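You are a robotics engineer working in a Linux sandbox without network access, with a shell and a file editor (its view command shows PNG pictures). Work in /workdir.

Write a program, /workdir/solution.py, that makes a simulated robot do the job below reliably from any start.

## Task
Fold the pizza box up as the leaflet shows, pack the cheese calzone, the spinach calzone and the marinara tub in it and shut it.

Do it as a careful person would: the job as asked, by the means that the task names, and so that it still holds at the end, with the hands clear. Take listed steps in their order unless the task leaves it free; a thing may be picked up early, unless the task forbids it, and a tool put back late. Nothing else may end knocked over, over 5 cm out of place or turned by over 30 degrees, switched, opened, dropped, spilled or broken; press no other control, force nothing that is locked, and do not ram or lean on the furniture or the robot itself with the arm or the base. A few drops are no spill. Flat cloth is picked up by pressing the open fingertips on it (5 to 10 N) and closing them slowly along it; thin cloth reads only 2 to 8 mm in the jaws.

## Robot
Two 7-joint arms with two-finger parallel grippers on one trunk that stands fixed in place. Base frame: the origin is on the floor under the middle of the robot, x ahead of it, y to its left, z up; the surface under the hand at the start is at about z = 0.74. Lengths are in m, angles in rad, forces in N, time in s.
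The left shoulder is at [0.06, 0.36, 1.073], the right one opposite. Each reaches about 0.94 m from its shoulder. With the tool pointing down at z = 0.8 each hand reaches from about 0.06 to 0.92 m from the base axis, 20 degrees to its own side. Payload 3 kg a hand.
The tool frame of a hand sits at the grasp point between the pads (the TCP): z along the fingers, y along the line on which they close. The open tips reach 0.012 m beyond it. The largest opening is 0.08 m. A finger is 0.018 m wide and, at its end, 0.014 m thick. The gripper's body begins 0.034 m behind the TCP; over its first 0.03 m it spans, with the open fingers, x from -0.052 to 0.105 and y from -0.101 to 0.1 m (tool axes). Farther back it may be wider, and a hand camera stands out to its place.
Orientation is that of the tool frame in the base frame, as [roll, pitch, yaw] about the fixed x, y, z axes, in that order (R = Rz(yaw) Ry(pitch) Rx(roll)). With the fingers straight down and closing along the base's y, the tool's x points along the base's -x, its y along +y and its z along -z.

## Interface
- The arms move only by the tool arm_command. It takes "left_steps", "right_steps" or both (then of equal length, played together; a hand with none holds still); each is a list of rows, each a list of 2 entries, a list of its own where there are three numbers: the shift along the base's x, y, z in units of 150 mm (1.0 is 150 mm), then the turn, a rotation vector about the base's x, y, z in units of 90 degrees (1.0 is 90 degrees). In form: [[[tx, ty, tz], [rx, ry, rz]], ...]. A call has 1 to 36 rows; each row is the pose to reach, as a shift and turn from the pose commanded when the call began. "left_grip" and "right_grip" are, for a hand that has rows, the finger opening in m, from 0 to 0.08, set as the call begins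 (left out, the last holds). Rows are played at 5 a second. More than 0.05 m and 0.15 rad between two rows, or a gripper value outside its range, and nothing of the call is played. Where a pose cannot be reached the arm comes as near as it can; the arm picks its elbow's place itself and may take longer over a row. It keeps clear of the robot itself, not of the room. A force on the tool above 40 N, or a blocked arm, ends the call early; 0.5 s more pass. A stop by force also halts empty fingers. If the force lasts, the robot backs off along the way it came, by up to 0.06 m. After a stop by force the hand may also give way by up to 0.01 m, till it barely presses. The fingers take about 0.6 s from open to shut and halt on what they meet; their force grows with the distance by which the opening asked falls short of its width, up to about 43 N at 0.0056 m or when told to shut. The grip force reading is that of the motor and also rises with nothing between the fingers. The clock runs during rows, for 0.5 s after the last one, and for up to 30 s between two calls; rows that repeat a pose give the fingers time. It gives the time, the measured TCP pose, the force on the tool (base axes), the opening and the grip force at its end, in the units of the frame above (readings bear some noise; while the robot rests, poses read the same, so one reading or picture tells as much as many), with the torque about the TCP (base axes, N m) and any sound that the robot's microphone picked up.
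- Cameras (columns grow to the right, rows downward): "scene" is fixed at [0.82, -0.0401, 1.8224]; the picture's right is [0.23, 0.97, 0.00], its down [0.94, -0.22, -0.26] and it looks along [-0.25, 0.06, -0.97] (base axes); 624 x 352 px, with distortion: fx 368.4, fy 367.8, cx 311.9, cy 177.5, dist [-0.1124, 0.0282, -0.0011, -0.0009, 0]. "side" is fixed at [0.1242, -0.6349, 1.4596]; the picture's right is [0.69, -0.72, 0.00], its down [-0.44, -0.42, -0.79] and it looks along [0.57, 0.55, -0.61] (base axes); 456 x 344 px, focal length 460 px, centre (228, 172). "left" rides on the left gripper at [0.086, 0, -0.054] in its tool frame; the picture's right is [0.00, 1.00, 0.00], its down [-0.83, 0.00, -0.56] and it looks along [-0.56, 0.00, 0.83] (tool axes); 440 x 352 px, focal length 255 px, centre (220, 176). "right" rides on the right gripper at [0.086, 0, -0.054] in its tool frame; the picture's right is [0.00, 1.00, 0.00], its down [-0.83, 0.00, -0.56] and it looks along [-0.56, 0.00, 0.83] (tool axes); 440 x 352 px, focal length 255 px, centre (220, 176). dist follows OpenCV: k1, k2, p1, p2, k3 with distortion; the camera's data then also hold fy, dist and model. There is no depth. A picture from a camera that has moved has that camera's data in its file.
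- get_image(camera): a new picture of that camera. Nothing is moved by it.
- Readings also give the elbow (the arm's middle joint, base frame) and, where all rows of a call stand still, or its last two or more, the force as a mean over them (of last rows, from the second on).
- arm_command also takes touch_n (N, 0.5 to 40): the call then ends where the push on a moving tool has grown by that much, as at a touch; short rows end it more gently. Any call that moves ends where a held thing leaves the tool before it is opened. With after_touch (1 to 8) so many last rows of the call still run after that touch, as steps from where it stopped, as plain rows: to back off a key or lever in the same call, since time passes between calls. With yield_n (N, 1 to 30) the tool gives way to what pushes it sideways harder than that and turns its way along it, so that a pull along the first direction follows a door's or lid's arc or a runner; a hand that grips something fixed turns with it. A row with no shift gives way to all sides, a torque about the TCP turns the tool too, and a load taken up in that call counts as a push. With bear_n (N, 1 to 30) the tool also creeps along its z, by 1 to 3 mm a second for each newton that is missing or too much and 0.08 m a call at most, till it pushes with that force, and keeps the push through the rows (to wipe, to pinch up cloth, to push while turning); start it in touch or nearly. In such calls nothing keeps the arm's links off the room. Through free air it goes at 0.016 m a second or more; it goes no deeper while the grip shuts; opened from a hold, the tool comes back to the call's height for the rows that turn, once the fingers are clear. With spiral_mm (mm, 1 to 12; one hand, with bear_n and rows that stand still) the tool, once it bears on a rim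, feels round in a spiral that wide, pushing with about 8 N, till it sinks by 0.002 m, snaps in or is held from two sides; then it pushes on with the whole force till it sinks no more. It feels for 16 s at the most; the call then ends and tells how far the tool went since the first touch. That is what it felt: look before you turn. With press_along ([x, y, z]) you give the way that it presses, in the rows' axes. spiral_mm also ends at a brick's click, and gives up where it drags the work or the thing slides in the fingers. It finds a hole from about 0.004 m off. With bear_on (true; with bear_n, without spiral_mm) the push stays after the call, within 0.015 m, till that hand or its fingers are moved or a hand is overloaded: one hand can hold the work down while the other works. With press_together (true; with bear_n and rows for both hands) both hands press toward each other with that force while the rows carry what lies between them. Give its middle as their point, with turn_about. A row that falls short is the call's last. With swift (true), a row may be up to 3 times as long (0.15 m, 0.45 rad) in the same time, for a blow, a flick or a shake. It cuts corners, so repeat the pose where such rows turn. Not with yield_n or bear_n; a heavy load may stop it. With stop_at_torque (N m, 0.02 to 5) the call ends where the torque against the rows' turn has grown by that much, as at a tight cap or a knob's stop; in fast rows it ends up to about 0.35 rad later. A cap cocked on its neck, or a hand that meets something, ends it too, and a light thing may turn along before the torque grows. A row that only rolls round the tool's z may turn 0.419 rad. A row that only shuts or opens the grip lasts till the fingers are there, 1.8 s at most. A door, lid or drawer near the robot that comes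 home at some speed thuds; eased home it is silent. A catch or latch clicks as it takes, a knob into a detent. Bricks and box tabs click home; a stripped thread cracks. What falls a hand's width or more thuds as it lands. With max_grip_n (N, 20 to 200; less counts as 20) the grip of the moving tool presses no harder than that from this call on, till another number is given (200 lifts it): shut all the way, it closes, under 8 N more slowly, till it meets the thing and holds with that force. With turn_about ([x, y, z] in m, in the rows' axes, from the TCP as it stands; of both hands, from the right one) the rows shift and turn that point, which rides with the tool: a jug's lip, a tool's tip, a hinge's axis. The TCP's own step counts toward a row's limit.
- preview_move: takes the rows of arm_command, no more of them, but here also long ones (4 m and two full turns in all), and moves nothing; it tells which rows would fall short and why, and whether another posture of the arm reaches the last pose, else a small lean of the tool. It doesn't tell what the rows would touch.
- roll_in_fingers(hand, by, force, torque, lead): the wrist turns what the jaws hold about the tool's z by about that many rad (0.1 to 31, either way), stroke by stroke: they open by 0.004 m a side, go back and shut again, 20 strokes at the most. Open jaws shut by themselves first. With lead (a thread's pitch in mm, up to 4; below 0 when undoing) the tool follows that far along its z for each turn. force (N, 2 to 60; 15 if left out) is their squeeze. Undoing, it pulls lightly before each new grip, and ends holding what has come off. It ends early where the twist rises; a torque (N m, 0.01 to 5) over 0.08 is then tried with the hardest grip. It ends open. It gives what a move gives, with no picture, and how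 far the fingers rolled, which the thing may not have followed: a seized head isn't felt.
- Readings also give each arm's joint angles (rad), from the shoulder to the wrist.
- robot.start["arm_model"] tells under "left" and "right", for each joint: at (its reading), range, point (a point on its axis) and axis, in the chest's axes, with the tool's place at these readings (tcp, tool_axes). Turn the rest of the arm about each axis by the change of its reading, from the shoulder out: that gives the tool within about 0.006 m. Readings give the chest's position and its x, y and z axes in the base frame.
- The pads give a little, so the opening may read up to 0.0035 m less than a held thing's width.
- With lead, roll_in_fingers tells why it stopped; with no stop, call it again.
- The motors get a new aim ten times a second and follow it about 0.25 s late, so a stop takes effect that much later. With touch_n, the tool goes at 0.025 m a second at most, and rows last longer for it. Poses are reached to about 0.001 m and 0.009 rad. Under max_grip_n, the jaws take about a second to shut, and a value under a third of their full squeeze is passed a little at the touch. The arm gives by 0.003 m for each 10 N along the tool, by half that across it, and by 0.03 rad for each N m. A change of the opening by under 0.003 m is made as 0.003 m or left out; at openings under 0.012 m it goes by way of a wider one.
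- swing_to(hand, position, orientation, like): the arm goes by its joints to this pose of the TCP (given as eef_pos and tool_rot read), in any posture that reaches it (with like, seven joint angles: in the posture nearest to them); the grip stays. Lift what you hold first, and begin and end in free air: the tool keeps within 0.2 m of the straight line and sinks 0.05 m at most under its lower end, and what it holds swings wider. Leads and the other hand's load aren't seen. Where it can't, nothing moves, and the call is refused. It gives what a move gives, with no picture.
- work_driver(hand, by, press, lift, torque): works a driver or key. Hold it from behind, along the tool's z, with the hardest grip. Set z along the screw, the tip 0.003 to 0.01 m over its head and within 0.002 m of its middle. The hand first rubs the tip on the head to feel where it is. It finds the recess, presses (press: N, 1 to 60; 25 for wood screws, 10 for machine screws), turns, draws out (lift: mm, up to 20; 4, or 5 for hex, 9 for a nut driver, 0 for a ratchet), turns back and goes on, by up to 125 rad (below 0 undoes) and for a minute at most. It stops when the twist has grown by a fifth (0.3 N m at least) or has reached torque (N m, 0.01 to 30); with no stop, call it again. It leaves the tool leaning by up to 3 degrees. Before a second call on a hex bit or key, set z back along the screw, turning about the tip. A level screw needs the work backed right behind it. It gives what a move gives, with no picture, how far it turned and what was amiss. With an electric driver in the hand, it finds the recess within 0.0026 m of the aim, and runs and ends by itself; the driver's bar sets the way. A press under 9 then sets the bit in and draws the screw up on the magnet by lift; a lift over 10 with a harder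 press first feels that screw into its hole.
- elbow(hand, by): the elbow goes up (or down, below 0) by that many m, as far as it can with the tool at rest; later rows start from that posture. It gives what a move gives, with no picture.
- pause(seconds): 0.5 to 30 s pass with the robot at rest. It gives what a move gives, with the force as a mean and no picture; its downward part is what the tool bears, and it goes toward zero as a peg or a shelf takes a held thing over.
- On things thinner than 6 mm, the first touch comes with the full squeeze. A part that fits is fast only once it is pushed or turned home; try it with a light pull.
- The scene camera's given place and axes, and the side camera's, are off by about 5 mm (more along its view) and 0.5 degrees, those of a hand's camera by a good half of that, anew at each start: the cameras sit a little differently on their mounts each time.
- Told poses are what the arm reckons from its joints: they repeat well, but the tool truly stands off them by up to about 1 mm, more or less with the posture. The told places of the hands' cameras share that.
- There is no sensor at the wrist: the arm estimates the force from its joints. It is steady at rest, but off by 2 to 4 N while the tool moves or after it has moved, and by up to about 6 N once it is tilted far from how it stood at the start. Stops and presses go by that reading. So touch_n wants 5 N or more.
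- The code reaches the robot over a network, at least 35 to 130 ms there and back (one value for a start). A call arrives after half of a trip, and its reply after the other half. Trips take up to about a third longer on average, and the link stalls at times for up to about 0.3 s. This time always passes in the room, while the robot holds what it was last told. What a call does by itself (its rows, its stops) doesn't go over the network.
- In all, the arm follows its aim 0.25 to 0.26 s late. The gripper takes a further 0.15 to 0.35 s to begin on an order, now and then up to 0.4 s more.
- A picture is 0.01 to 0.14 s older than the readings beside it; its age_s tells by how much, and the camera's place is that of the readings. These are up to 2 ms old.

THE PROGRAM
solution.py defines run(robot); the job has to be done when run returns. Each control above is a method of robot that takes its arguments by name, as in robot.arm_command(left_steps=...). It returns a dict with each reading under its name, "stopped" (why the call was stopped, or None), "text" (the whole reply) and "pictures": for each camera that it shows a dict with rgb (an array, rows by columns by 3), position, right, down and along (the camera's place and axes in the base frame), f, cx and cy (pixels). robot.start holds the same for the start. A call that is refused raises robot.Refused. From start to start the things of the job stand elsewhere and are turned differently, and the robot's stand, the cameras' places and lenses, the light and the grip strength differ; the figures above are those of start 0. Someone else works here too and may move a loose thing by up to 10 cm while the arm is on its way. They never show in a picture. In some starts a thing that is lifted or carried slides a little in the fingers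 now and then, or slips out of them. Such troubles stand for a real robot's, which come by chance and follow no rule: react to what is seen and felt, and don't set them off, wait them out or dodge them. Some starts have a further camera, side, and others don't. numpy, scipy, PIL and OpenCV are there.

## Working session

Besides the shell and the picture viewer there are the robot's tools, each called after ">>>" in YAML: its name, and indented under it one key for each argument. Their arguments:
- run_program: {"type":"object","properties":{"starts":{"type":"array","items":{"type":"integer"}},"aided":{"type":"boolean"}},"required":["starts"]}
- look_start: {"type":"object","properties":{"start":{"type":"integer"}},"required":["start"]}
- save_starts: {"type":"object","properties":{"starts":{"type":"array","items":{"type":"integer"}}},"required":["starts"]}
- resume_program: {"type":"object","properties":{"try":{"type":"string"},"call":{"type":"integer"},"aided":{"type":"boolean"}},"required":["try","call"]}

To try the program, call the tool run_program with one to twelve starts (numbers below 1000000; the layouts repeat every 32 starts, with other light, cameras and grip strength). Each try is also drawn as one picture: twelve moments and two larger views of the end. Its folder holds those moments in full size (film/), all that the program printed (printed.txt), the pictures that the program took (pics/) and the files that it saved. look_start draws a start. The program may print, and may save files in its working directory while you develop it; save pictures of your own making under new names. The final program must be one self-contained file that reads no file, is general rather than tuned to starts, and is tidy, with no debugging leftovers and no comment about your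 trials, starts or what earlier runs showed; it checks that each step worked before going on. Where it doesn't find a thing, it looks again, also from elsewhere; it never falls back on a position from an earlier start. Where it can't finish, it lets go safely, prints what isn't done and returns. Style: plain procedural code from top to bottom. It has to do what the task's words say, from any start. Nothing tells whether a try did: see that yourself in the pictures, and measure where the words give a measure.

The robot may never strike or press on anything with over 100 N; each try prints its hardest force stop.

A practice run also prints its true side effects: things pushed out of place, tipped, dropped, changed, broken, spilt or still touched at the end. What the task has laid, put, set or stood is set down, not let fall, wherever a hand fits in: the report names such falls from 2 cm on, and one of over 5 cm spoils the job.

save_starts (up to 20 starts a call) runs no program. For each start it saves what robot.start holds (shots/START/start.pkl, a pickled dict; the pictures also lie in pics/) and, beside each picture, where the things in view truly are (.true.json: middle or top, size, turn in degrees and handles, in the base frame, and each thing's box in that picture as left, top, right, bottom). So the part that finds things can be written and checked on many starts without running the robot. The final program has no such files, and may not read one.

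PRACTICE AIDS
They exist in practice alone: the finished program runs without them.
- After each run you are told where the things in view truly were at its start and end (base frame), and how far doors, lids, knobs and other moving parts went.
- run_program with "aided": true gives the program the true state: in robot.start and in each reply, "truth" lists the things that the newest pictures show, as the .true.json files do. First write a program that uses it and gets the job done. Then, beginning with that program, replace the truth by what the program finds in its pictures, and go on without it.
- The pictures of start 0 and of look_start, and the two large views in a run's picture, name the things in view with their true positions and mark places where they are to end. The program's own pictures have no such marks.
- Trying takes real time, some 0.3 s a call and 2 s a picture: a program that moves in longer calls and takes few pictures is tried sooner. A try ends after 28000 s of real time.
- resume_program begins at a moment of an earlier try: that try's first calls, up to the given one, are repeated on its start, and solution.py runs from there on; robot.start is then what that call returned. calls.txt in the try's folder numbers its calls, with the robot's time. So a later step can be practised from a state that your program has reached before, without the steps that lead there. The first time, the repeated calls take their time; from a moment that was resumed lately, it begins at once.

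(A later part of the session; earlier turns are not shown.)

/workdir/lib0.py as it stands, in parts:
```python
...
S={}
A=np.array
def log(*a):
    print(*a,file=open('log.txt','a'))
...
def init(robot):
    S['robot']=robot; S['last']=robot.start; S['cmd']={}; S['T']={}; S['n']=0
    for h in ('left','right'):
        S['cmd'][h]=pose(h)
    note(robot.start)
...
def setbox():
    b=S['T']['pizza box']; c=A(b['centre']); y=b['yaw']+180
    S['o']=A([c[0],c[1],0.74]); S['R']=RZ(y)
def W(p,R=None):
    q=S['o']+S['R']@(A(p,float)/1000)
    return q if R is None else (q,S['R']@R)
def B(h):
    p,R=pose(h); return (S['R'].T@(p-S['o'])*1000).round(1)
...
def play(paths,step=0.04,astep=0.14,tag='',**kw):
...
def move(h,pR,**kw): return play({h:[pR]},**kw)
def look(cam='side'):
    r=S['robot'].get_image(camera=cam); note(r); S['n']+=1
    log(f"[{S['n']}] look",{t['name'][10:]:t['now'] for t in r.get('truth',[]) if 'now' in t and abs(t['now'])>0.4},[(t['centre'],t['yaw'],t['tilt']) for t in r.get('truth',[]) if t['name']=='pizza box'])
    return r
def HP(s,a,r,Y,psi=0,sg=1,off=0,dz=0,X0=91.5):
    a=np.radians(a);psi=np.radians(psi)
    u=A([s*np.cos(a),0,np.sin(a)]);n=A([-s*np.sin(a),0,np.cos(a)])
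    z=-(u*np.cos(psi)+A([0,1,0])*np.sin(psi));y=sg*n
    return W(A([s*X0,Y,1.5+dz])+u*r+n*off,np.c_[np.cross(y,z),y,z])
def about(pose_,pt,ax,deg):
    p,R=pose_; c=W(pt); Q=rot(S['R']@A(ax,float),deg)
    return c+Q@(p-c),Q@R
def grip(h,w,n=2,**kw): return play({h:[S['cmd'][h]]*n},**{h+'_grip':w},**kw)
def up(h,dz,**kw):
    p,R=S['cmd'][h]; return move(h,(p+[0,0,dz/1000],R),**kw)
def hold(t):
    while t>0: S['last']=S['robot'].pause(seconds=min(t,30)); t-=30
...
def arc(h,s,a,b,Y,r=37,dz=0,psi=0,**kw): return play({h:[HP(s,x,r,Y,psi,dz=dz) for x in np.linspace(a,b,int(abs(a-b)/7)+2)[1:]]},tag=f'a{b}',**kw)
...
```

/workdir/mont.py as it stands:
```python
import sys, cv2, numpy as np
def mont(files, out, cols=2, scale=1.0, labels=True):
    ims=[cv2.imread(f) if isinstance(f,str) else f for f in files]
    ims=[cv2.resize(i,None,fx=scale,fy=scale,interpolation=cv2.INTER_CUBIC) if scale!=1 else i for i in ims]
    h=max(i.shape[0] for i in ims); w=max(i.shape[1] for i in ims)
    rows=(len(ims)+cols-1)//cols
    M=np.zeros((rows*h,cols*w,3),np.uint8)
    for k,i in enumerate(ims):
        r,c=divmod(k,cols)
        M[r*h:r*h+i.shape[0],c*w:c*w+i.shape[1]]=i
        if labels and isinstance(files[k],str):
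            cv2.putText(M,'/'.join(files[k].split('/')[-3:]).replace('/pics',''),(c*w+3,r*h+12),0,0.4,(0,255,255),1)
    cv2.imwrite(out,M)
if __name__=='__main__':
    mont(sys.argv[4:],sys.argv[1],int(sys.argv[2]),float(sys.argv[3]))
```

```bash
cd /workdir; grep -n -E "look|drag|seesaw|stopped" runs/018_start27/log.txt | cut -d: -f2- | sed -e 's/right /R/g;s/left /L/g;s/ ear//g' | cut -c1-200; tail -12 runs/018_start27/log.txt | cut -c1-600
```

```text
[4]  L(25.4 -59.7 15.2) F(1.5 1.1 1.4) op80.0/0.0 T(-0.8 0.3 -0.3) stopped in row 1 (Lhand): touch  
[6] drag (-34.5 10.0 0.0) L(-6.5 -50.5 15.2) F(5.9 -0.6 11.2) op79.8/0.1 T(2.8 1.5 -1.0)  
[8] look {} [([0.545, -0.165, 0.741], -179.0, 0)]
[11]  L(24.7 -61.2 15.5) F(-0.1 1.0 1.5) op80.0/0.0 T(-1.2 -1.0 -0.9) stopped in row 1 (Lhand): touch  
[13] drag (-45.0 15.0 0.0) L(-14.9 -46.9 15.3) F(8.4 -0.4 17.6) op80.0/0.1 T(-0.1 0.6 -0.5)  
[15] look {} [([0.51, -0.156, 0.741], -179.0, 0)]
[23] look {'Rside': 103.6, 'Lside': 1.3, 'Lback': 0.5} [([0.51, -0.157, 0.744], -179.0, 1)]
[28] look {'Rside': 56.6, 'Lside': 1.2, 'Lback': 0.5} [([0.51, -0.157, 0.742], -179.0, 0)]
[30] seesaw L(-112.2 40.3 22.1) F(-2.8 2.3 3.8) op2.7/32.1 T(-5.2 -0.4 -1.4)  
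[31] look {'Rside': 71.3, 'Lside': 1.2, 'Lback': 0.5} [([0.506, -0.158, 0.759], -179.0, 17)]
[33] look {'Rside': 72.2, 'Lside': 1.2, 'Lback': 0.5, 'Llid wing': 1.2} [([0.506, -0.157, 0.76], -180.0, 18)]
[39] look {'Rside': 74.7, 'Lside': 25.5, 'Lback': 0.5, 'Llid wing': 1.2} [([0.506, -0.157, 0.763], -180.0, 21)]
[45] look {'Lside': 103.3, 'Lback': 0.5, 'Rside': 59.7, 'Llid wing': 1.2} [([0.509, -0.158, 0.744], -179.0, 2)]
[52] look {'Lside': 56.6, 'Lback': 0.5, 'Llid wing': 1.1, 'Rside': 59.6} [([0.51, -0.158, 0.742], -179.0, 0)]
[57] look {'Lback': 104.6, 'Lside': 84.1, 'Llid wing': 1.1, 'Rside': 59.6} [([0.516, -0.152, 0.741], 177.0, 0)]
[58] look {'Lback': 104.4, 'Lside': 83.6, 'Llid wing': 1.1, 'Rside': 59.6} [([0.516, -0.152, 0.741], 177.0, 0)]
[62] look {'Lback': 54.5, 'Lside': 56.6, 'Llid wing': 1.1, 'Rside': 59.6} [([0.511, -0.157, 0.742], -180.0, 0)]
[67] look {'Lfront': 103.8, 'front wall': 0.5, 'Lside': 84.4, 'Rside': 59.6, 'Lback': 54.5, 'Llid wing': 1.1} [([0.517, -0.164, 0.742], -176.0, 0)]
[68] look {'Lfront': 103.6, 'front wall': 0.5, 'Lside': 84.1, 'Rside': 59.5, 'Lback': 54.5, 'Llid wing': 1.0} [([0.518, -0.164, 0.741], -176.0, 0)]
[72] look {'Lfront': 53.6, 'Lside': 56.8, 'front wall': 0.5, 'Lback': 54.5, 'Rside': 59.5, 'Llid wing': 1.0} [([0.513, -0.161, 0.741], -178.0, 0)]
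[79] look {'Rback': 105.6, 'Rside': 83.3, 'Lback': 54.6, 'Lside': 56.8, 'Llid wing': 1.0, 'Lfront': 53.6} [([0.509, -0.157, 0.742], -176.0, 0)]
[80] look {'Rback': 105.5, 'Rside': 83.4, 'Lback': 54.6, 'Lside': 56.8, 'Llid wing': 1.0, 'Lfront': 53.6} [([0.509, -0.157, 0.742], -176.0, 0)]
[84] look {'Rback': 54.6, 'Rside': 56.6, 'Lback': 54.6, 'Lside': 56.8, 'Llid wing': 1.0} [([0.513, -0.161, 0.742], -178.0, 0)]
[89] look {'Rfront': 106.3, 'Rside': 83.8, 'Lfront': 53.6, 'Lside': 56.8, 'Rback': 54.6, 'Lback': 54.6} [([0.51, -0.164, 0.742], 180.0, 0)]
[90] look {'Rfront': 106.3, 'Rside': 83.8, 'Lfront': 53.6, 'Lside': 56.8, 'Rback': 54.6, 'Lback': 54.6} [([0.51, -0.165, 0.742], 180.0, 0)]
[94] look {'Rfront': 54.0, 'Rside': 56.8, 'Lfront': 53.6, 'Rback': 54.6, 'Lside': 56.8, 'Lback': 54.6} [([0.512, -0.163, 0.742], -179.0, 0)]
[96] look {'Llid wing': 0.9, 'Rback': 54.6} [([0.512, -0.163, 0.742], -179.0, 0)]
[97] look {'Llid wing': 0.9, 'Rback': 54.6} [([0.512, -0.163, 0.742], -179.0, 0)]
Lhand would fall short: row 2 (row 2: the arm is stretched; short by 0.216 m and 0.0 rad; no clear posture reaches the last pose from here) ['stopped', 'text', 'Lhand would fall short', 'truth', 'pict
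[87]  L(-112.7 122.5 34.4) F(0.5 1.6 2.2) op2.7/31.0 T(-4.0 -0.8 -0.1)  
[88] ear L(-68.1 84.9 43.9) F(1.7 0.8 1.7) op2.7/32.5 T(-1.9 0.1 -0.8)  
[89] look {'right front ear': 106.3, 'right side': 83.8, 'left front ear': 53.6, 'left side': 56.8, 'right back ear': 54.6, 'left back ear': 54.6} [([0.51, -0.164, 0.742], 180.0, 0)]
[90] look {'right front ear': 106.3, 'right side': 83.8, 'left front ear': 53.6, 'left side': 56.8, 'right back ear': 54.6, 'left back ear': 54.6} [([0.51, -0.165, 0.742], 180.0, 0)]
[91]  L(-92.1 110.2 47.9) F(1.3 1.1 0.6) op2.7/31.9 T(-3.7 2.1 -2.4)  
[92]  L(-92.1 110.2 47.9) F(1.6 0.9 0.6) op29.6/0.0 T(-2.6 2.3 -1.5)  
[93]  L(-125.7 110.1 97.8) F(2.5 1.3 -0.6) op29.6/0.1 T(-2.3 0.9 0.4)  
[94] look {'right front ear': 54.0, 'right side': 56.8, 'left front ear': 53.6, 'right back ear': 54.6, 'left side': 56.8, 'left back ear': 54.6} [([0.512, -0.163, 0.742], -179.0, 0)]
[95] park L(-81.6 615.2 309.5) F(0.7 -0.1 2.0) op29.6/0.1 T(-2.3 -1.6 0.0)  
[96] look {'left lid wing': 0.9, 'right back ear': 54.6} [([0.512, -0.163, 0.742], -179.0, 0)]
[97] look {'left lid wing': 0.9, 'right back ear': 54.6} [([0.512, -0.163, 0.742], -179.0, 0)]
left hand would fall short: row 2 (row 2: the arm is stretched; short by 0.216 m and 0.0 rad; no clear posture reaches the last pose from here) ['stopped', 'text', 'left hand would fall short', 'truth', 'pictures']
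```

View /workdir/runs/018_start27/film.png

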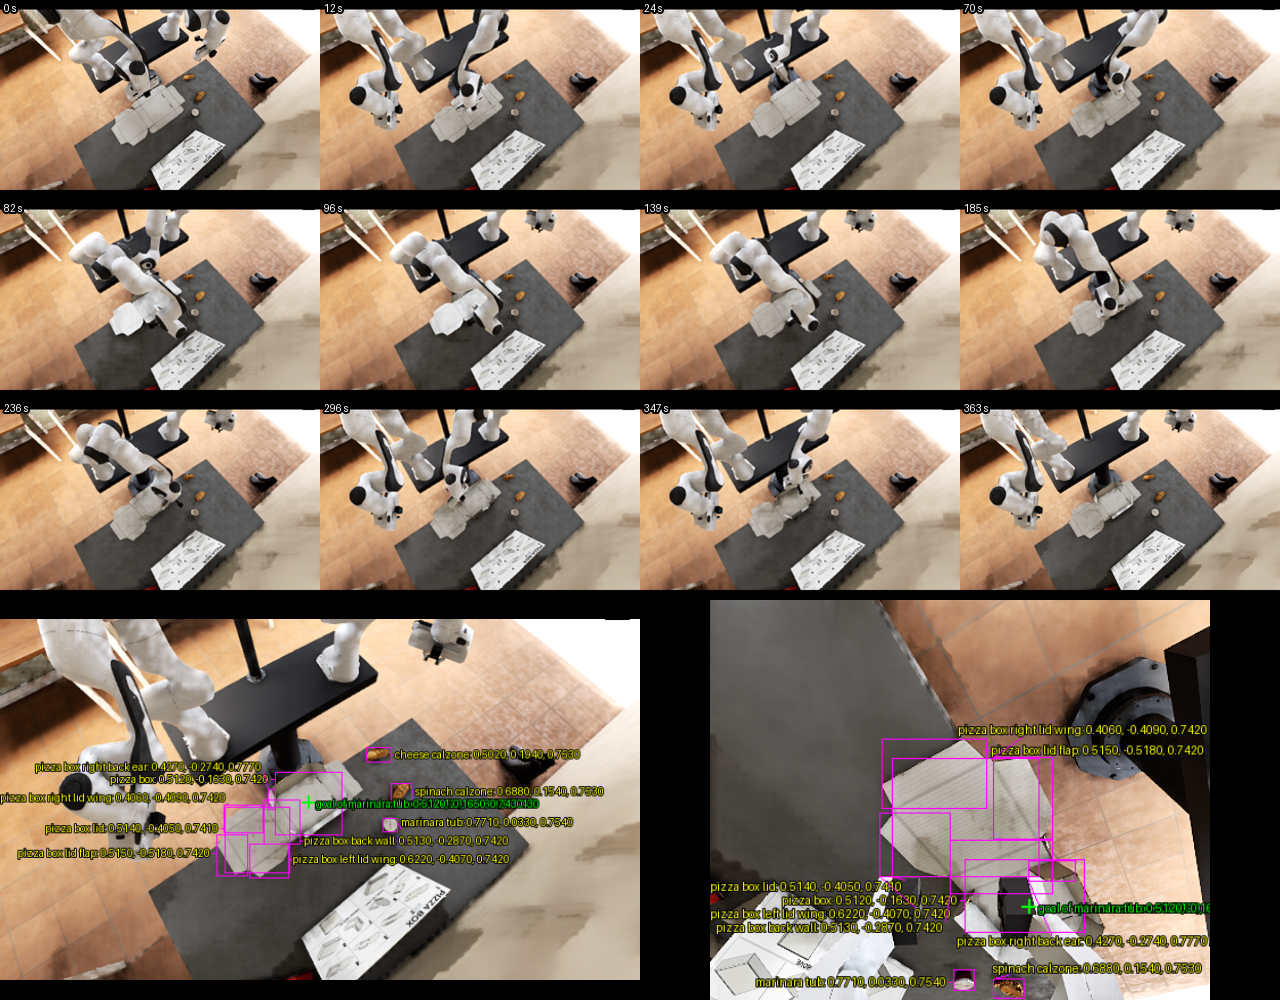

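```bash
cd /workdir
cp e1.py stageABC.py; tail -3 runs/018_start27/calls.txt
cat >> lib0.py <<'EOF'
def frame(z,y):
    z=A(z,float); z/=np.linalg.norm(z); y=A(y,float); y=y-z*(y@z); y/=np.linalg.norm(y); return np.c_[np.cross(y,z),y,z]
def cs(d): return np.cos(np.radians(d)),np.sin(np.radians(d))
def short(r=None):
    pass
EOF
sed -i 's/log(f"\[{S\['"'"'n'"'"'\]}\] look",{t\['"'"'name'"'"'\]\[10:\]:t/log(f"[{S['"'"'n'"'"']}] look",{t['"'"'name'"'"'][10:].replace("right ","R").replace("left ","L").replace(" ear",""):t/' lib0.py; grep -n '] look' lib0.py
cat > e1.py <<'EOF'
def run(robot):
    init(robot); look('scene'); setbox(); S['both']=1
    c,s=cs(15); Rb=frame([0,s,-c],[1,0,0]); 
    if Rb[1,0]>0: Rb=frame([0,s,-c],[-1,0,0])
    play({'right':[W([0,-75,130],Rb),W([0,-45,30],Rb)]},right_grip=0.07); move('right',W([0,-45,5],Rb),touch_n=6); up('right',-9)
    el=50; c,s=cs(el); a=A([0,c,s]); b=A([0,-s,c]); Rp=frame(-a,[1,0,0])
    if Rp[:,0]@b<0: Rp=frame(-a,[-1,0,0])
    def C(X,r,ang,dy=0):
        c,s=cs(ang); return W(A([X,96.6+r*c+dy,1.5+r*s])+12*a-9*b,Rp)
    play({'left':[C(-88,170,50),C(-88,140,10),C(-88,101,-6.5,25)]},left_grip=0)
    move('left',C(-88,101,-6.5),touch_n=8); look('right')
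    for X,r,ang in ((-85,92,20),(-65,78,45),(-35,62,70),(-10,48,90),(0,42,103)):
        move('left',C(X,r,ang),step=0.012); look('right')
    hold(35); look('left'); look('side')
    play({'left':[C(0,42,60),C(0,90,35),C(0,180,50)]},step=0.015); look('left')
    up('right',100); look('right'); hold(0.5)
EOF
cat lib0.py e1.py > solution.py
```

```text
109 361.4 s get_image
110 361.5 s preview_move
111 362.6 s pause
62:    log(f"[{S['n']}] look",{t['name'][10:].replace("right ","R").replace("left ","L").replace(" ear",""):t['now'] for t in r.get('truth',[]) if 'now' in t and abs(t['now'])>0.4},[(t['centre'],t['yaw'],t['tilt']) for t in r.get('truth',[]) if t['name']=='pizza box'])
```

>>> resume_program:
  try: "runs/018_start27"
  call: 111
  aided: true

```text
start 27: the program ran to its end; ended at 424 s after 26 calls; force stops 0; side effects: none; picture: runs/019_start27/film.png
truly, at the start (base frame, m): pizza box middle [0.569, -0.17, 0.741], turned -179.0 degrees; cheese calzone middle [0.502, 0.194, 0.753], turned 73.0 degrees; pizza box inside top [0.569, -0.172, 0.743], turned -179.0 degrees; spinach calzone middle [0.688, 0.154, 0.753], turned 103.0 degrees; marinara tub middle [0.771, 0.033, 0.754], turned 139.0 degrees; pizza box right side middle [0.451, -0.172, 0.741], turned to -0.0 degrees (shut 90.0, open 0.0); pizza box right back ear middle [0.452, -0.294, 0.741], turned to 0.0 degrees (shut 90.0, open 0.0); pizza box back wall middle [0.571, -0.293, 0.741], turned to -0.0 degrees (shut 90.0, open 0.0); pizza box right front ear middle [0.45, -0.049, 0.741], turned to -0.0 degrees (shut 90.0, open 0.0); pizza box front wall middle [0.568, -0.047, 0.741], turned to -0.0 degrees (shut 90.0, open 0.0); pizza box left side middle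 [0.687, -0.169, 0.741], turned to 0.0 degrees (shut 90.0, open 0.0); pizza box left back ear middle [0.689, -0.291, 0.741], turned to 0.0 degrees (shut 90.0, open 0.0); pizza box lid middle [0.572, -0.411, 0.741], turned to 0.0 degrees (shut 90.0, open 0.0); pizza box right lid wing middle [0.464, -0.416, 0.741], turned to 0.0 degrees (shut 90.0, open 0.0); pizza box wall top middle [0.567, -0.017, 0.741], turned to -0.0 degrees (shut 90.0, open 0.0); pizza box inner wall middle [0.567, 0.012, 0.741], turned to -0.0 degrees (shut 90.0, open 0.0)
truly, at the end (base frame, m): pizza box middle [0.518, -0.167, 0.741], turned 176.0 degrees; cheese calzone middle [0.502, 0.194, 0.753], turned 73.0 degrees; pizza box inside top [0.518, -0.169, 0.743], turned 176.0 degrees; spinach calzone middle [0.688, 0.154, 0.753], turned 103.0 degrees; marinara tub middle [0.771, 0.033, 0.754], turned 139.0 degrees; pizza box inner wall middle [0.527, -0.025, 0.814], turned to 1.6 degrees (shut 90.0, open 0.0); pizza box right back ear middle [0.425, -0.272, 0.777], turned to 54.6 degrees (shut 90.0, open 0.0); pizza box left back ear middle [0.599, -0.283, 0.777], turned to 54.6 degrees (shut 90.0, open 0.0); pizza box back wall middle [0.511, -0.291, 0.741], turned to 0.0 degrees (shut 90.0, open 0.0); pizza box right side middle [0.412, -0.161, 0.763], turned to 55.1 degrees (shut 90.0, open 0.0); pizza box wall top middle [0.526, -0.039, 0.788], turned to 5.6 degrees (shut 90.0, open 0.0); pizza box left side middle [0.625, -0.174, 0.763], turned to 54.5 degrees (shut 90.0, open 0.0); pizza box front wall middle [0.525, -0.056, 0.763], turned to 55.1 degrees (shut 90.0, open 0.0); pizza box right front ear middle [0.44, -0.058, 0.779], turned to 66.4 degrees (shut 90.0, open 0.0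); pizza box left front ear middle [0.61, -0.068, 0.779], turned to 66.2 degrees (shut 90.0, open 0.0); pizza box lid middle [0.503, -0.408, 0.741], turned to -0.0 degrees (shut 90.0, open 0.0)
truly, parts that move: pizza box right side turns from 90 (shut) to 0 (open) degrees: -0 at the start, -0 to 103.8 on the way, 55.1 at the end; pizza box right back ear turns from 90 (shut) to 0 (open) degrees: 0 at the start, -0.4 to 105.6 on the way, 54.6 at the end; pizza box back wall turns from 90 (shut) to 0 (open) degrees: -0 at the start, -0.4 to 0.4 on the way, 0 at the end; pizza box right front ear turns from 90 (shut) to 0 (open) degrees: -0 at the start, -0 to 107.1 on the way, 66.4 at the end; pizza box front wall turns from 90 (shut) to 0 (open) degrees: -0 at the start, -0.1 to 99.6 on the way, 55.1 at the end; pizza box left side turns from 90 (shut) to 0 (open) degrees: 0 at the start, 0 to 103.3 on the way, 54.5 at the end; pizza box left back ear turns from 90 (shut) to 0 (open) degrees: 0 at the start, 0 to 104.6 on the way, 54.6 at the end; pizza box lid turns from 90 (shut) to 0 (open) degrees: 0 at the start, -0.2 to 0.1 on the way, -0 at the end
```

```bash
cd /workdir; sed -e "s/'//g" runs/019_start27/log.txt | cut -c1-230; tail -2 runs/019_start27/calls.txt; cd runs/019_start27/pics; python3 /workdir/mont.py /workdir/m.png 3 1 $(ls *_side.png | tail -1) $(ls *_left.png | tail -1) $(ls *_right.png | tail -1)
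```

```text
[1] look {Llid wing: 0.9, Rback: 54.6} [([0.512, -0.163, 0.742], -179.0, 0)]
[2]  l(-81.6 615.1 309.7) F(1.8 0.8 2.3) op29.6/0.0 T(-0.1 -0.6 -1.4) R(-0.3 -44.7 29.9) F(0.2 -1.1 -1.4) op69.5/0.0 T(0.0 1.4 0.2)  
[3]  l(-81.6 615.1 309.7) F(1.5 1.2 2.1) op29.6/0.0 T(-0.7 -2.5 -1.9) R(0.1 -45.7 17.1) F(-0.5 0.3 -0.5) op69.5/0.1 T(-0.5 0.9 -0.4) stopped in row 1 (right hand): touch 
[4]  l(-82.0 615.2 309.9) F(1.6 1.3 2.0) op29.6/0.2 T(-0.8 -2.4 -1.8) R(0.3 -45.6 16.7) F(-5.8 -1.0 21.8) op70.1/1.5 T(-1.6 3.1 -1.1)  
[5]  L(-88.3 236.4 -7.1) F(2.0 0.3 0.8) op0.0/25.1 T(0.4 1.2 -0.9) r(0.4 -45.5 16.7) F(-5.9 -0.9 22.7) op70.1/1.5 T(-1.6 3.0 -1.1)  
[6]  L(-88.2 213.4 -6.6) F(2.1 3.8 1.5) op0.0/25.0 T(1.6 2.4 -2.2) r(0.5 -45.5 16.7) F(-5.3 -1.4 22.0) op70.1/1.3 T(-1.7 2.9 -1.4)  
[7] look {Lback: 54.6, Rback: 54.6, Rfront: 54.0, Lside: 56.8, Rside: 56.8, Lfront: 53.6} [([0.512, -0.163, 0.741], -179.0, 0)]
[8]  L(-86.1 200.1 35.7) F(-1.9 6.6 2.0) op0.0/24.4 T(-0.9 0.5 1.4) r(1.1 -46.0 16.5) F(-3.5 -2.1 20.4) op70.1/0.8 T(-2.2 2.2 -2.0)  
[9] look {Rfront: 54.0, inner wall: 10.7, wall top: 11.7, Lback: 54.6, Rback: 54.6, Lside: 56.8, Rside: 56.8, front wall: 13.4, Lfront: 53.6} [([0.512, -0.164, 0.741], -180.0, 0)]
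[10]  L(-65.0 167.7 59.2) F(2.3 2.9 -1.2) op0.0/24.7 T(0.2 2.3 -3.0) r(4.0 -47.3 16.4) F(3.4 -4.2 17.7) op69.1/0.1 T(-1.1 2.1 -0.4)  
[11] look {Rfront: 54.6, inner wall: 6.4, wall top: 14.7, front wall: 39.9, Rback: 54.6, Lback: 54.6, Rside: 56.8, Lside: 56.7, Lfront: 54.5} [([0.52, -0.168, 0.741], 176.0, 0)]
[12]  L(-36.6 132.7 63.4) F(-0.1 3.5 -0.1) op0.0/25.0 T(-1.8 3.7 -3.2) r(3.8 -47.3 16.3) F(3.0 -3.8 17.8) op69.1/0.1 T(-1.2 1.8 -0.3)  
[13] look {Rfront: 76.8, wall top: 11.0, inner wall: 3.0, front wall: 69.6, Rback: 54.6, Lback: 54.6, Rside: 55.5, Lside: 55.0, Lfront: 76.7} [([0.52, -0.168, 0.741], 177.0, 0)]
[14]  L(-11.0 112.2 53.1) F(0.3 2.1 2.5) op0.0/25.4 T(-0.7 1.9 -2.8) r(3.9 -47.3 16.3) F(2.8 -3.7 18.2) op69.1/0.2 T(-1.0 1.8 -0.8)  
[15] look {wall top: 6.6, front wall: 88.2, inner wall: 1.9, Rfront: 89.5, Rback: 54.6, Lback: 54.6, Lfront: 89.5, Rside: 55.3, Lside: 54.8} [([0.52, -0.168, 0.741], 176.0, 0)]
[16]  L(0.1 102.7 46.3) F(2.3 1.7 1.5) op0.0/24.7 T(1.4 3.0 -1.5) r(3.9 -47.3 16.3) F(2.5 -3.9 18.6) op69.1/0.0 T(-1.0 1.8 -0.6)  
[17] look {wall top: 5.6, front wall: 99.5, inner wall: 1.6, Rfront: 106.8, Lfront: 106.6, Rback: 54.6, Lback: 54.6, Rside: 55.4, Lside: 54.8} [([0.52, -0.168, 0.741], 176.0, 0)]
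[18] look {wall top: 5.6, front wall: 99.4, inner wall: 1.6, Rfront: 106.7, Lfront: 106.5, Rback: 54.6, Lback: 54.6, Rside: 55.4, Lside: 54.8} [([0.519, -0.168, 0.741], 176.0, 0)]
[19] look {wall top: 5.6, front wall: 99.4, inner wall: 1.6, Rfront: 106.7, Lfront: 106.5, Rback: 54.6, Lback: 54.6, Rside: 55.4, Lside: 54.8} [([0.519, -0.168, 0.741], 176.0, 0)]
[20]  L(-0.8 227.2 142.0) F(1.5 2.0 0.6) op0.0/25.4 T(-1.8 1.3 -1.7) r(3.2 -47.3 16.4) F(1.3 -4.4 17.7) op69.1/0.0 T(-0.7 1.8 -0.2)  
[21] look {Rback: 54.6, Lback: 54.6, inner wall: 1.6, Rside: 55.1, Lside: 54.5, wall top: 5.6, front wall: 55.4, Rfront: 66.7, Lfront: 66.5} [([0.519, -0.168, 0.741], 176.0, 0)]
[22]  l(0.3 226.8 142.3) F(1.9 2.1 0.8) op0.0/24.4 T(-1.3 0.8 -0.2) R(0.4 -45.5 107.7) F(-1.8 -1.1 -2.2) op69.5/0.1 T(0.5 -2.0 -1.0)  
[23] look {inner wall: 1.6, Rback: 54.6, Lback: 54.6, Rside: 55.1, wall top: 5.6, Lside: 54.5, front wall: 55.1, Rfront: 66.4, Lfront: 66.2} [([0.518, -0.167, 0.741], 176.0, 0)]
136 422.8 s get_image
137 423.9 s pause
```

View /workdir/m.png

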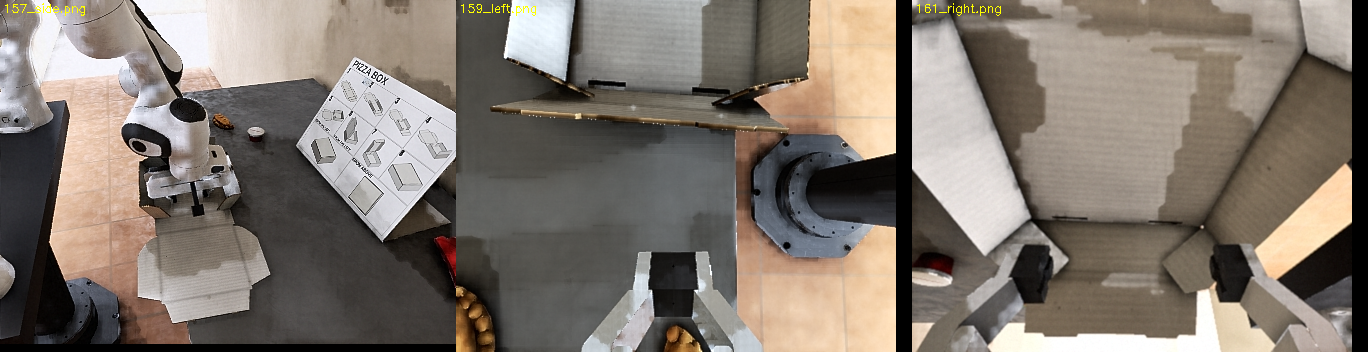

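```bash
cd /workdir; cp e1.py stageD.py
cat > e1.py <<'EOF'
def lift_side(s,Y=10):
    h='left'
    play({h:[HP(s,75,150,Y),HP(s,55,95,Y),HP(s,55,65,Y)]},left_grip=0.035); move(h,HP(s,55,37,Y),step=0.015); grip(h,0,3)
    arc(h,s,55,90,Y); look('right')
def leave(s,Y=10):
    grip('left',0.025); move('left',HP(s,88,130,Y))
def BH(z,roll):
    c,s=cs(20); R=frame([0,s,-c],[1,0,0])
    if R[1,0]>0: R=frame([0,s,-c],[-1,0,0])
    return about(W(A([0,-120,z])-12*R[:,2],R),[54,-120,z],[0,1,0],roll)
def roll_pose(Y,z,beta,w):
    c,s=cs(beta); zt=A([0,-s,-c]); e=A([0,c,-s])
    return W(A([0,Y,z])-12*zt+w/2*e,frame(zt,e))
def run(robot):
    init(robot); look('right'); setbox(); S['both']=1
    play({'right':[BH(130,0),BH(70,6)]},right_grip=0.08)
    lift_side(1)
    move('right',BH(56,6)); move('right',BH(40,6),touch_n=6); z=B('right')[2]; up('right',-3); look('right')
    z1=(S['R'].T@(S['cmd']['right'][0]-BH(0,6)[0]))[2]*1000; log('z1',z1)
    leave(1); look('left'); lift_side(-1)
    move('right',BH(z1-3,0),astep=0.03); look('right'); leave(-1); look('left')
    h='left'; w=40
    play({h:[roll_pose(150,150,25,w),roll_pose(185,90,25,w),roll_pose(172,68,25,w)]},left_grip=w/1000)
    for Y,z in ((140,80),(110,84),(88,80),(72,71),(63,61)):
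        move(h,roll_pose(Y,z,25,w),step=0.012); look('left')
    for beta,z in ((17,48),(8,35),(0,22)):
        move(h,roll_pose(99-w*cs(beta)[0],z,beta,w),step=0.006,astep=0.06); look('left')
    for w in (33,26,19,13):
        play({h:[roll_pose(98.5-w,22,0,w)]*2},left_grip=w/1000); look('left')
    play({h:[roll_pose(88.3,22,0,9.8)]*5},left_grip=0,max_grip_n=25); look('left')
    grip(h,0.03); up(h,90); look('left'); up('right',90); look('right'); look('side'); hold(0.5)
EOF
cat lib0.py e1.py > solution.py
```

```text
(no output)
```

>>> resume_program:
  try: "runs/019_start27"
  call: 137
  aided: true

```text
start 27: the program ran to its end; ended at 471 s after 58 calls; force stops 0; side effects: none; picture: runs/020_start27/film.png
truly, at the start (base frame, m): pizza box middle [0.569, -0.17, 0.741], turned -179.0 degrees; cheese calzone middle [0.502, 0.194, 0.753], turned 73.0 degrees; pizza box inside top [0.569, -0.172, 0.743], turned -179.0 degrees; spinach calzone middle [0.688, 0.154, 0.753], turned 103.0 degrees; marinara tub middle [0.771, 0.033, 0.754], turned 139.0 degrees; pizza box right side middle [0.451, -0.172, 0.741], turned to -0.0 degrees (shut 90.0, open 0.0); pizza box right back ear middle [0.452, -0.294, 0.741], turned to 0.0 degrees (shut 90.0, open 0.0); pizza box back wall middle [0.571, -0.293, 0.741], turned to -0.0 degrees (shut 90.0, open 0.0); pizza box right front ear middle [0.45, -0.049, 0.741], turned to -0.0 degrees (shut 90.0, open 0.0); pizza box front wall middle [0.568, -0.047, 0.741], turned to -0.0 degrees (shut 90.0, open 0.0); pizza box left side middle [0.687, -0.169, 0.741], turned to 0.0 degrees (shut 90.0, open 0.0); pizza box left back ear middle [0.689, -0.291, 0.741], turned to 0.0 degrees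 (shut 90.0, open 0.0); pizza box lid middle [0.572, -0.411, 0.741], turned to 0.0 degrees (shut 90.0, open 0.0); pizza box right lid wing middle [0.464, -0.416, 0.741], turned to 0.0 degrees (shut 90.0, open 0.0); pizza box wall top middle [0.567, -0.017, 0.741], turned to -0.0 degrees (shut 90.0, open 0.0); pizza box inner wall middle [0.567, 0.012, 0.741], turned to -0.0 degrees (shut 90.0, open 0.0)
truly, at the end (base frame, m): pizza box middle [0.507, -0.32, 0.742], turned 176.0 degrees; cheese calzone middle [0.502, 0.194, 0.753], turned 73.0 degrees; pizza box inside top [0.507, -0.322, 0.743], turned 176.0 degrees; spinach calzone middle [0.688, 0.154, 0.753], turned 103.0 degrees; marinara tub middle [0.771, 0.033, 0.754], turned 139.0 degrees; pizza box inner wall middle [0.518, -0.165, 0.804], turned to 0.3 degrees (shut 90.0, open 0.0); pizza box wall top middle [0.517, -0.184, 0.781], turned to 5.1 degrees (shut 90.0, open 0.0); pizza box front wall middle [0.515, -0.205, 0.76], turned to 44.4 degrees (shut 90.0, open 0.0); pizza box right front ear middle [0.431, -0.208, 0.778], turned to 62.3 degrees (shut 90.0, open 0.0); pizza box left front ear middle [0.6, -0.22, 0.778], turned to 62.0 degrees (shut 90.0, open 0.0); pizza box right side middle [0.401, -0.313, 0.764], turned to 56.9 degrees (shut 90.0, open 0.0); pizza box left side middle [0.614, -0.328, 0.763], turned to 55.0 degrees (shut 90.0, open 0.0); pizza box left back ear middle [0.587, -0.437, 0.777], turned to 52.4 degrees (shut 90.0, open 0.0); pizza box right back ear middle [0.413, -0.426, 0.776], turned to 50.8 degrees (shut 90.0, open 0.0); pizza box back wall middle [0.498, -0.443, 0.742], turned to -0.1 degrees (shut 90.0, open 0.0); pizza box lid middle [0.49, -0.561, 0.741], turned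 to 0.0 degrees (shut 90.0, open 0.0)
truly, parts that move: pizza box right side turns from 90 (shut) to 0 (open) degrees: -0 at the start, -0 to 59 on the way, 56.9 at the end; pizza box right back ear turns from 90 (shut) to 0 (open) degrees: 0 at the start, 0 to 54.6 on the way, 50.8 at the end; pizza box back wall turns from 90 (shut) to 0 (open) degrees: -0 at the start, -0.1 to 1 on the way, -0.1 at the end; pizza box right front ear turns from 90 (shut) to 0 (open) degrees: -0 at the start, -0 to 107.1 on the way, 62.3 at the end; pizza box front wall turns from 90 (shut) to 0 (open) degrees: -0 at the start, -0 to 99.6 on the way, 44.4 at the end; pizza box left side turns from 90 (shut) to 0 (open) degrees: 0 at the start, 0 to 56.8 on the way, 55 at the end; pizza box left back ear turns from 90 (shut) to 0 (open) degrees: 0 at the start, 0 to 54.6 on the way, 52.4 at the end; pizza box lid turns from 90 (shut) to 0 (open) degrees: 0 at the start, -0.2 to 0.1 on the way, 0 at the end
```

```bash
cd /workdir; sed -e "s/'//g" -e 's/ T([^)]*)//g' runs/020_start27/log.txt | cut -c1-200 | head -32
```

```text
[1] look {inner wall: 1.6, Rback: 54.6, Lback: 54.6, Rside: 55.1, wall top: 5.6, Lside: 54.5, front wall: 55.1, Rfront: 66.4, Lfront: 66.2} [([0.518, -0.167, 0.741], 176.0, 0)]
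[2]  l(-26.1 229.8 142.9) F(1.2 0.9 1.9) op0.0/25.4 R(1.3 -124.3 86.9) F(0.1 -0.4 0.4) op79.6/0.1  
[3]  L(118.3 26.2 145.8) F(1.2 2.5 1.2) op35.1/0.0 r(1.2 -123.8 87.1) F(0.2 -0.5 -1.0) op79.6/0.0  
[4]  L(118.7 26.3 143.8) F(1.6 1.5 1.4) op35.1/0.0 r(1.1 -123.8 87.1) F(0.2 -0.6 -0.9) op79.6/0.1  
[5]  L(117.9 25.8 144.1) F(1.3 1.7 0.9) op0.0/25.1 r(1.2 -123.8 87.0) F(0.1 -0.2 -1.0) op79.6/0.1  
[6] a90 L(116.8 25.6 141.1) F(1.3 1.3 0.7) op0.0/24.8 r(1.3 -123.8 87.0) F(0.3 0.0 -0.9) op79.6/0.0  
[7] look {Lback: 54.6, Rback: 54.6, Lside: 54.5, Lfront: 66.2, Rside: 55.1, inner wall: 1.6, wall top: 5.6, Llid wing: 0.9} [([0.518, -0.167, 0.741], 176.0, 0)]
[8]  l(116.5 25.6 141.4) F(0.8 0.7 1.4) op0.0/24.9 R(1.6 -123.8 73.7) F(-0.3 -0.8 0.7) op79.6/0.1  
[9]  l(116.6 25.7 140.8) F(1.5 -1.3 1.7) op0.0/24.8 R(1.7 -124.3 57.0) F(-0.7 -0.1 0.9) op79.6/0.1  
[10]  l(116.7 25.6 141.1) F(1.6 -1.4 1.7) op0.0/24.9 R(2.0 -124.0 54.4) F(-0.3 -0.5 0.9) op79.6/0.1  
[11] look {Lback: 54.6, Rback: 54.6, Lside: 54.5, Lfront: 66.2, Rside: 55.1, Llid wing: 0.9, inner wall: 1.6, wall top: 5.6} [([0.518, -0.167, 0.741], 176.0, 0)]
z1 37.000000000000036
[12]  L(116.7 25.6 141.1) F(1.6 -1.3 1.7) op25.0/0.1 r(1.9 -124.0 54.4) F(-0.3 -0.4 0.9) op79.6/0.2  
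[13]  L(108.3 19.9 137.0) F(2.9 0.4 1.6) op25.0/0.1 r(1.8 -124.2 54.4) F(-0.1 -0.2 -1.1) op79.6/0.1  
[14] look {Lback: 54.6, Rback: 54.6, Lside: 54.5, Lfront: 66.2, Rside: 55.1, Llid wing: 0.9, inner wall: 1.6, wall top: 5.6} [([0.518, -0.167, 0.741], 176.0, 0)]
[15]  L(108.1 19.6 137.0) F(3.0 0.7 1.8) op35.1/0.1 r(1.9 -124.0 54.4) F(-0.2 -0.2 -1.1) op79.6/0.1  
[16]  L(97.2 19.4 132.2) F(1.3 0.3 -0.6) op35.1/0.0 r(1.8 -124.0 54.4) F(-0.5 -0.4 -1.2) op79.6/0.1  
[17]  L(97.2 19.3 131.9) F(1.6 0.1 -0.3) op0.0/24.5 r(1.9 -124.0 54.4) F(-0.3 -0.4 -1.1) op79.6/0.1  
[18] a90 L(97.2 19.3 131.9) F(1.6 0.1 -0.2) op0.0/24.9 r(1.9 -124.0 54.4) F(-0.3 -0.4 -1.1) op79.6/0.1  
[19] look {Lback: 54.6, Rback: 54.6, Lside: 54.5, Lfront: 66.2, Rside: 55.1, inner wall: 1.6, wall top: 5.6, Llid wing: 0.9} [([0.518, -0.167, 0.741], 176.0, 0)]
[20]  l(97.2 19.3 131.9) F(1.5 0.2 -0.3) op0.0/25.2 R(-0.2 -124.3 46.1) F(0.2 -1.2 1.5) op79.6/0.0  
[21] look {Rback: 51.4, Lback: 52.7, Lside: 54.9, Lfront: 64.8, Rside: 58.9, Llid wing: 0.9, inner wall: 1.6, wall top: 5.6} [([0.518, -0.165, 0.741], 176.0, 0)]
[22]  L(97.2 19.4 132.0) F(1.4 0.2 -0.3) op25.0/0.0 r(-0.2 -124.1 46.0) F(-0.2 -0.9 1.3) op79.6/0.1  
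[23]  L(95.3 19.6 132.0) F(2.4 -0.6 -0.2) op25.0/0.1 r(-0.2 -123.8 45.9) F(0.1 -0.9 0.0) op79.6/0.0  
[24] look {Rback: 50.9, Lback: 52.5, Lside: 55.2, Lfront: 64.8, Rside: 58.9, Llid wing: 0.9, inner wall: 1.6, wall top: 5.6} [([0.518, -0.164, 0.741], 176.0, 0)]
[25]  L(-1.0 195.6 70.7) F(0.7 -0.9 0.3) op39.9/0.0 r(-0.1 -124.0 45.8) F(-0.3 -1.1 -1.0) op79.6/0.0  
[26]  L(-0.2 162.7 82.4) F(2.3 0.7 1.6) op39.9/0.0 r(-0.2 -124.2 45.7) F(-0.3 -1.1 -1.1) op79.6/0.1  
[27] look {inner wall: 2.0, back wall: 0.6, wall top: 7.6, Rback: 50.7, Lback: 52.4, front wall: 57.2, Rfront: 69.1, Lfront: 68.0, Rside: 57.4, Lside: 55.0} [([0.517, -0.183, 0.743], 176.0, 1)]
[28]  L(-1.1 133.3 85.9) F(3.4 0.3 -0.4) op39.9/0.1 r(-0.2 -124.2 45.8) F(-0.5 -0.8 -0.7) op79.6/0.1  
[29] look {inner wall: 2.0, wall top: 7.6, back wall: 1.0, front wall: 57.2, Lback: 52.4, Rback: 50.7, Rfront: 69.1, Lfront: 68.0, Lside: 55.0, Rside: 57.4} [([0.514, -0.213, 0.743], 176.0, 1)]
[30]  L(-0.6 110.6 82.6) F(3.0 -0.2 -1.0) op39.9/0.1 r(-0.2 -124.2 45.7) F(-0.5 -0.8 -0.8) op79.6/0.0  
[31] look {inner wall: 2.0, wall top: 7.7, front wall: 58.4, Lback: 52.4, Rback: 50.7, Rfront: 69.8, Lfront: 68.9, Lside: 55.0, Rside: 57.1} [([0.512, -0.235, 0.742], 176.0, 0)]
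```

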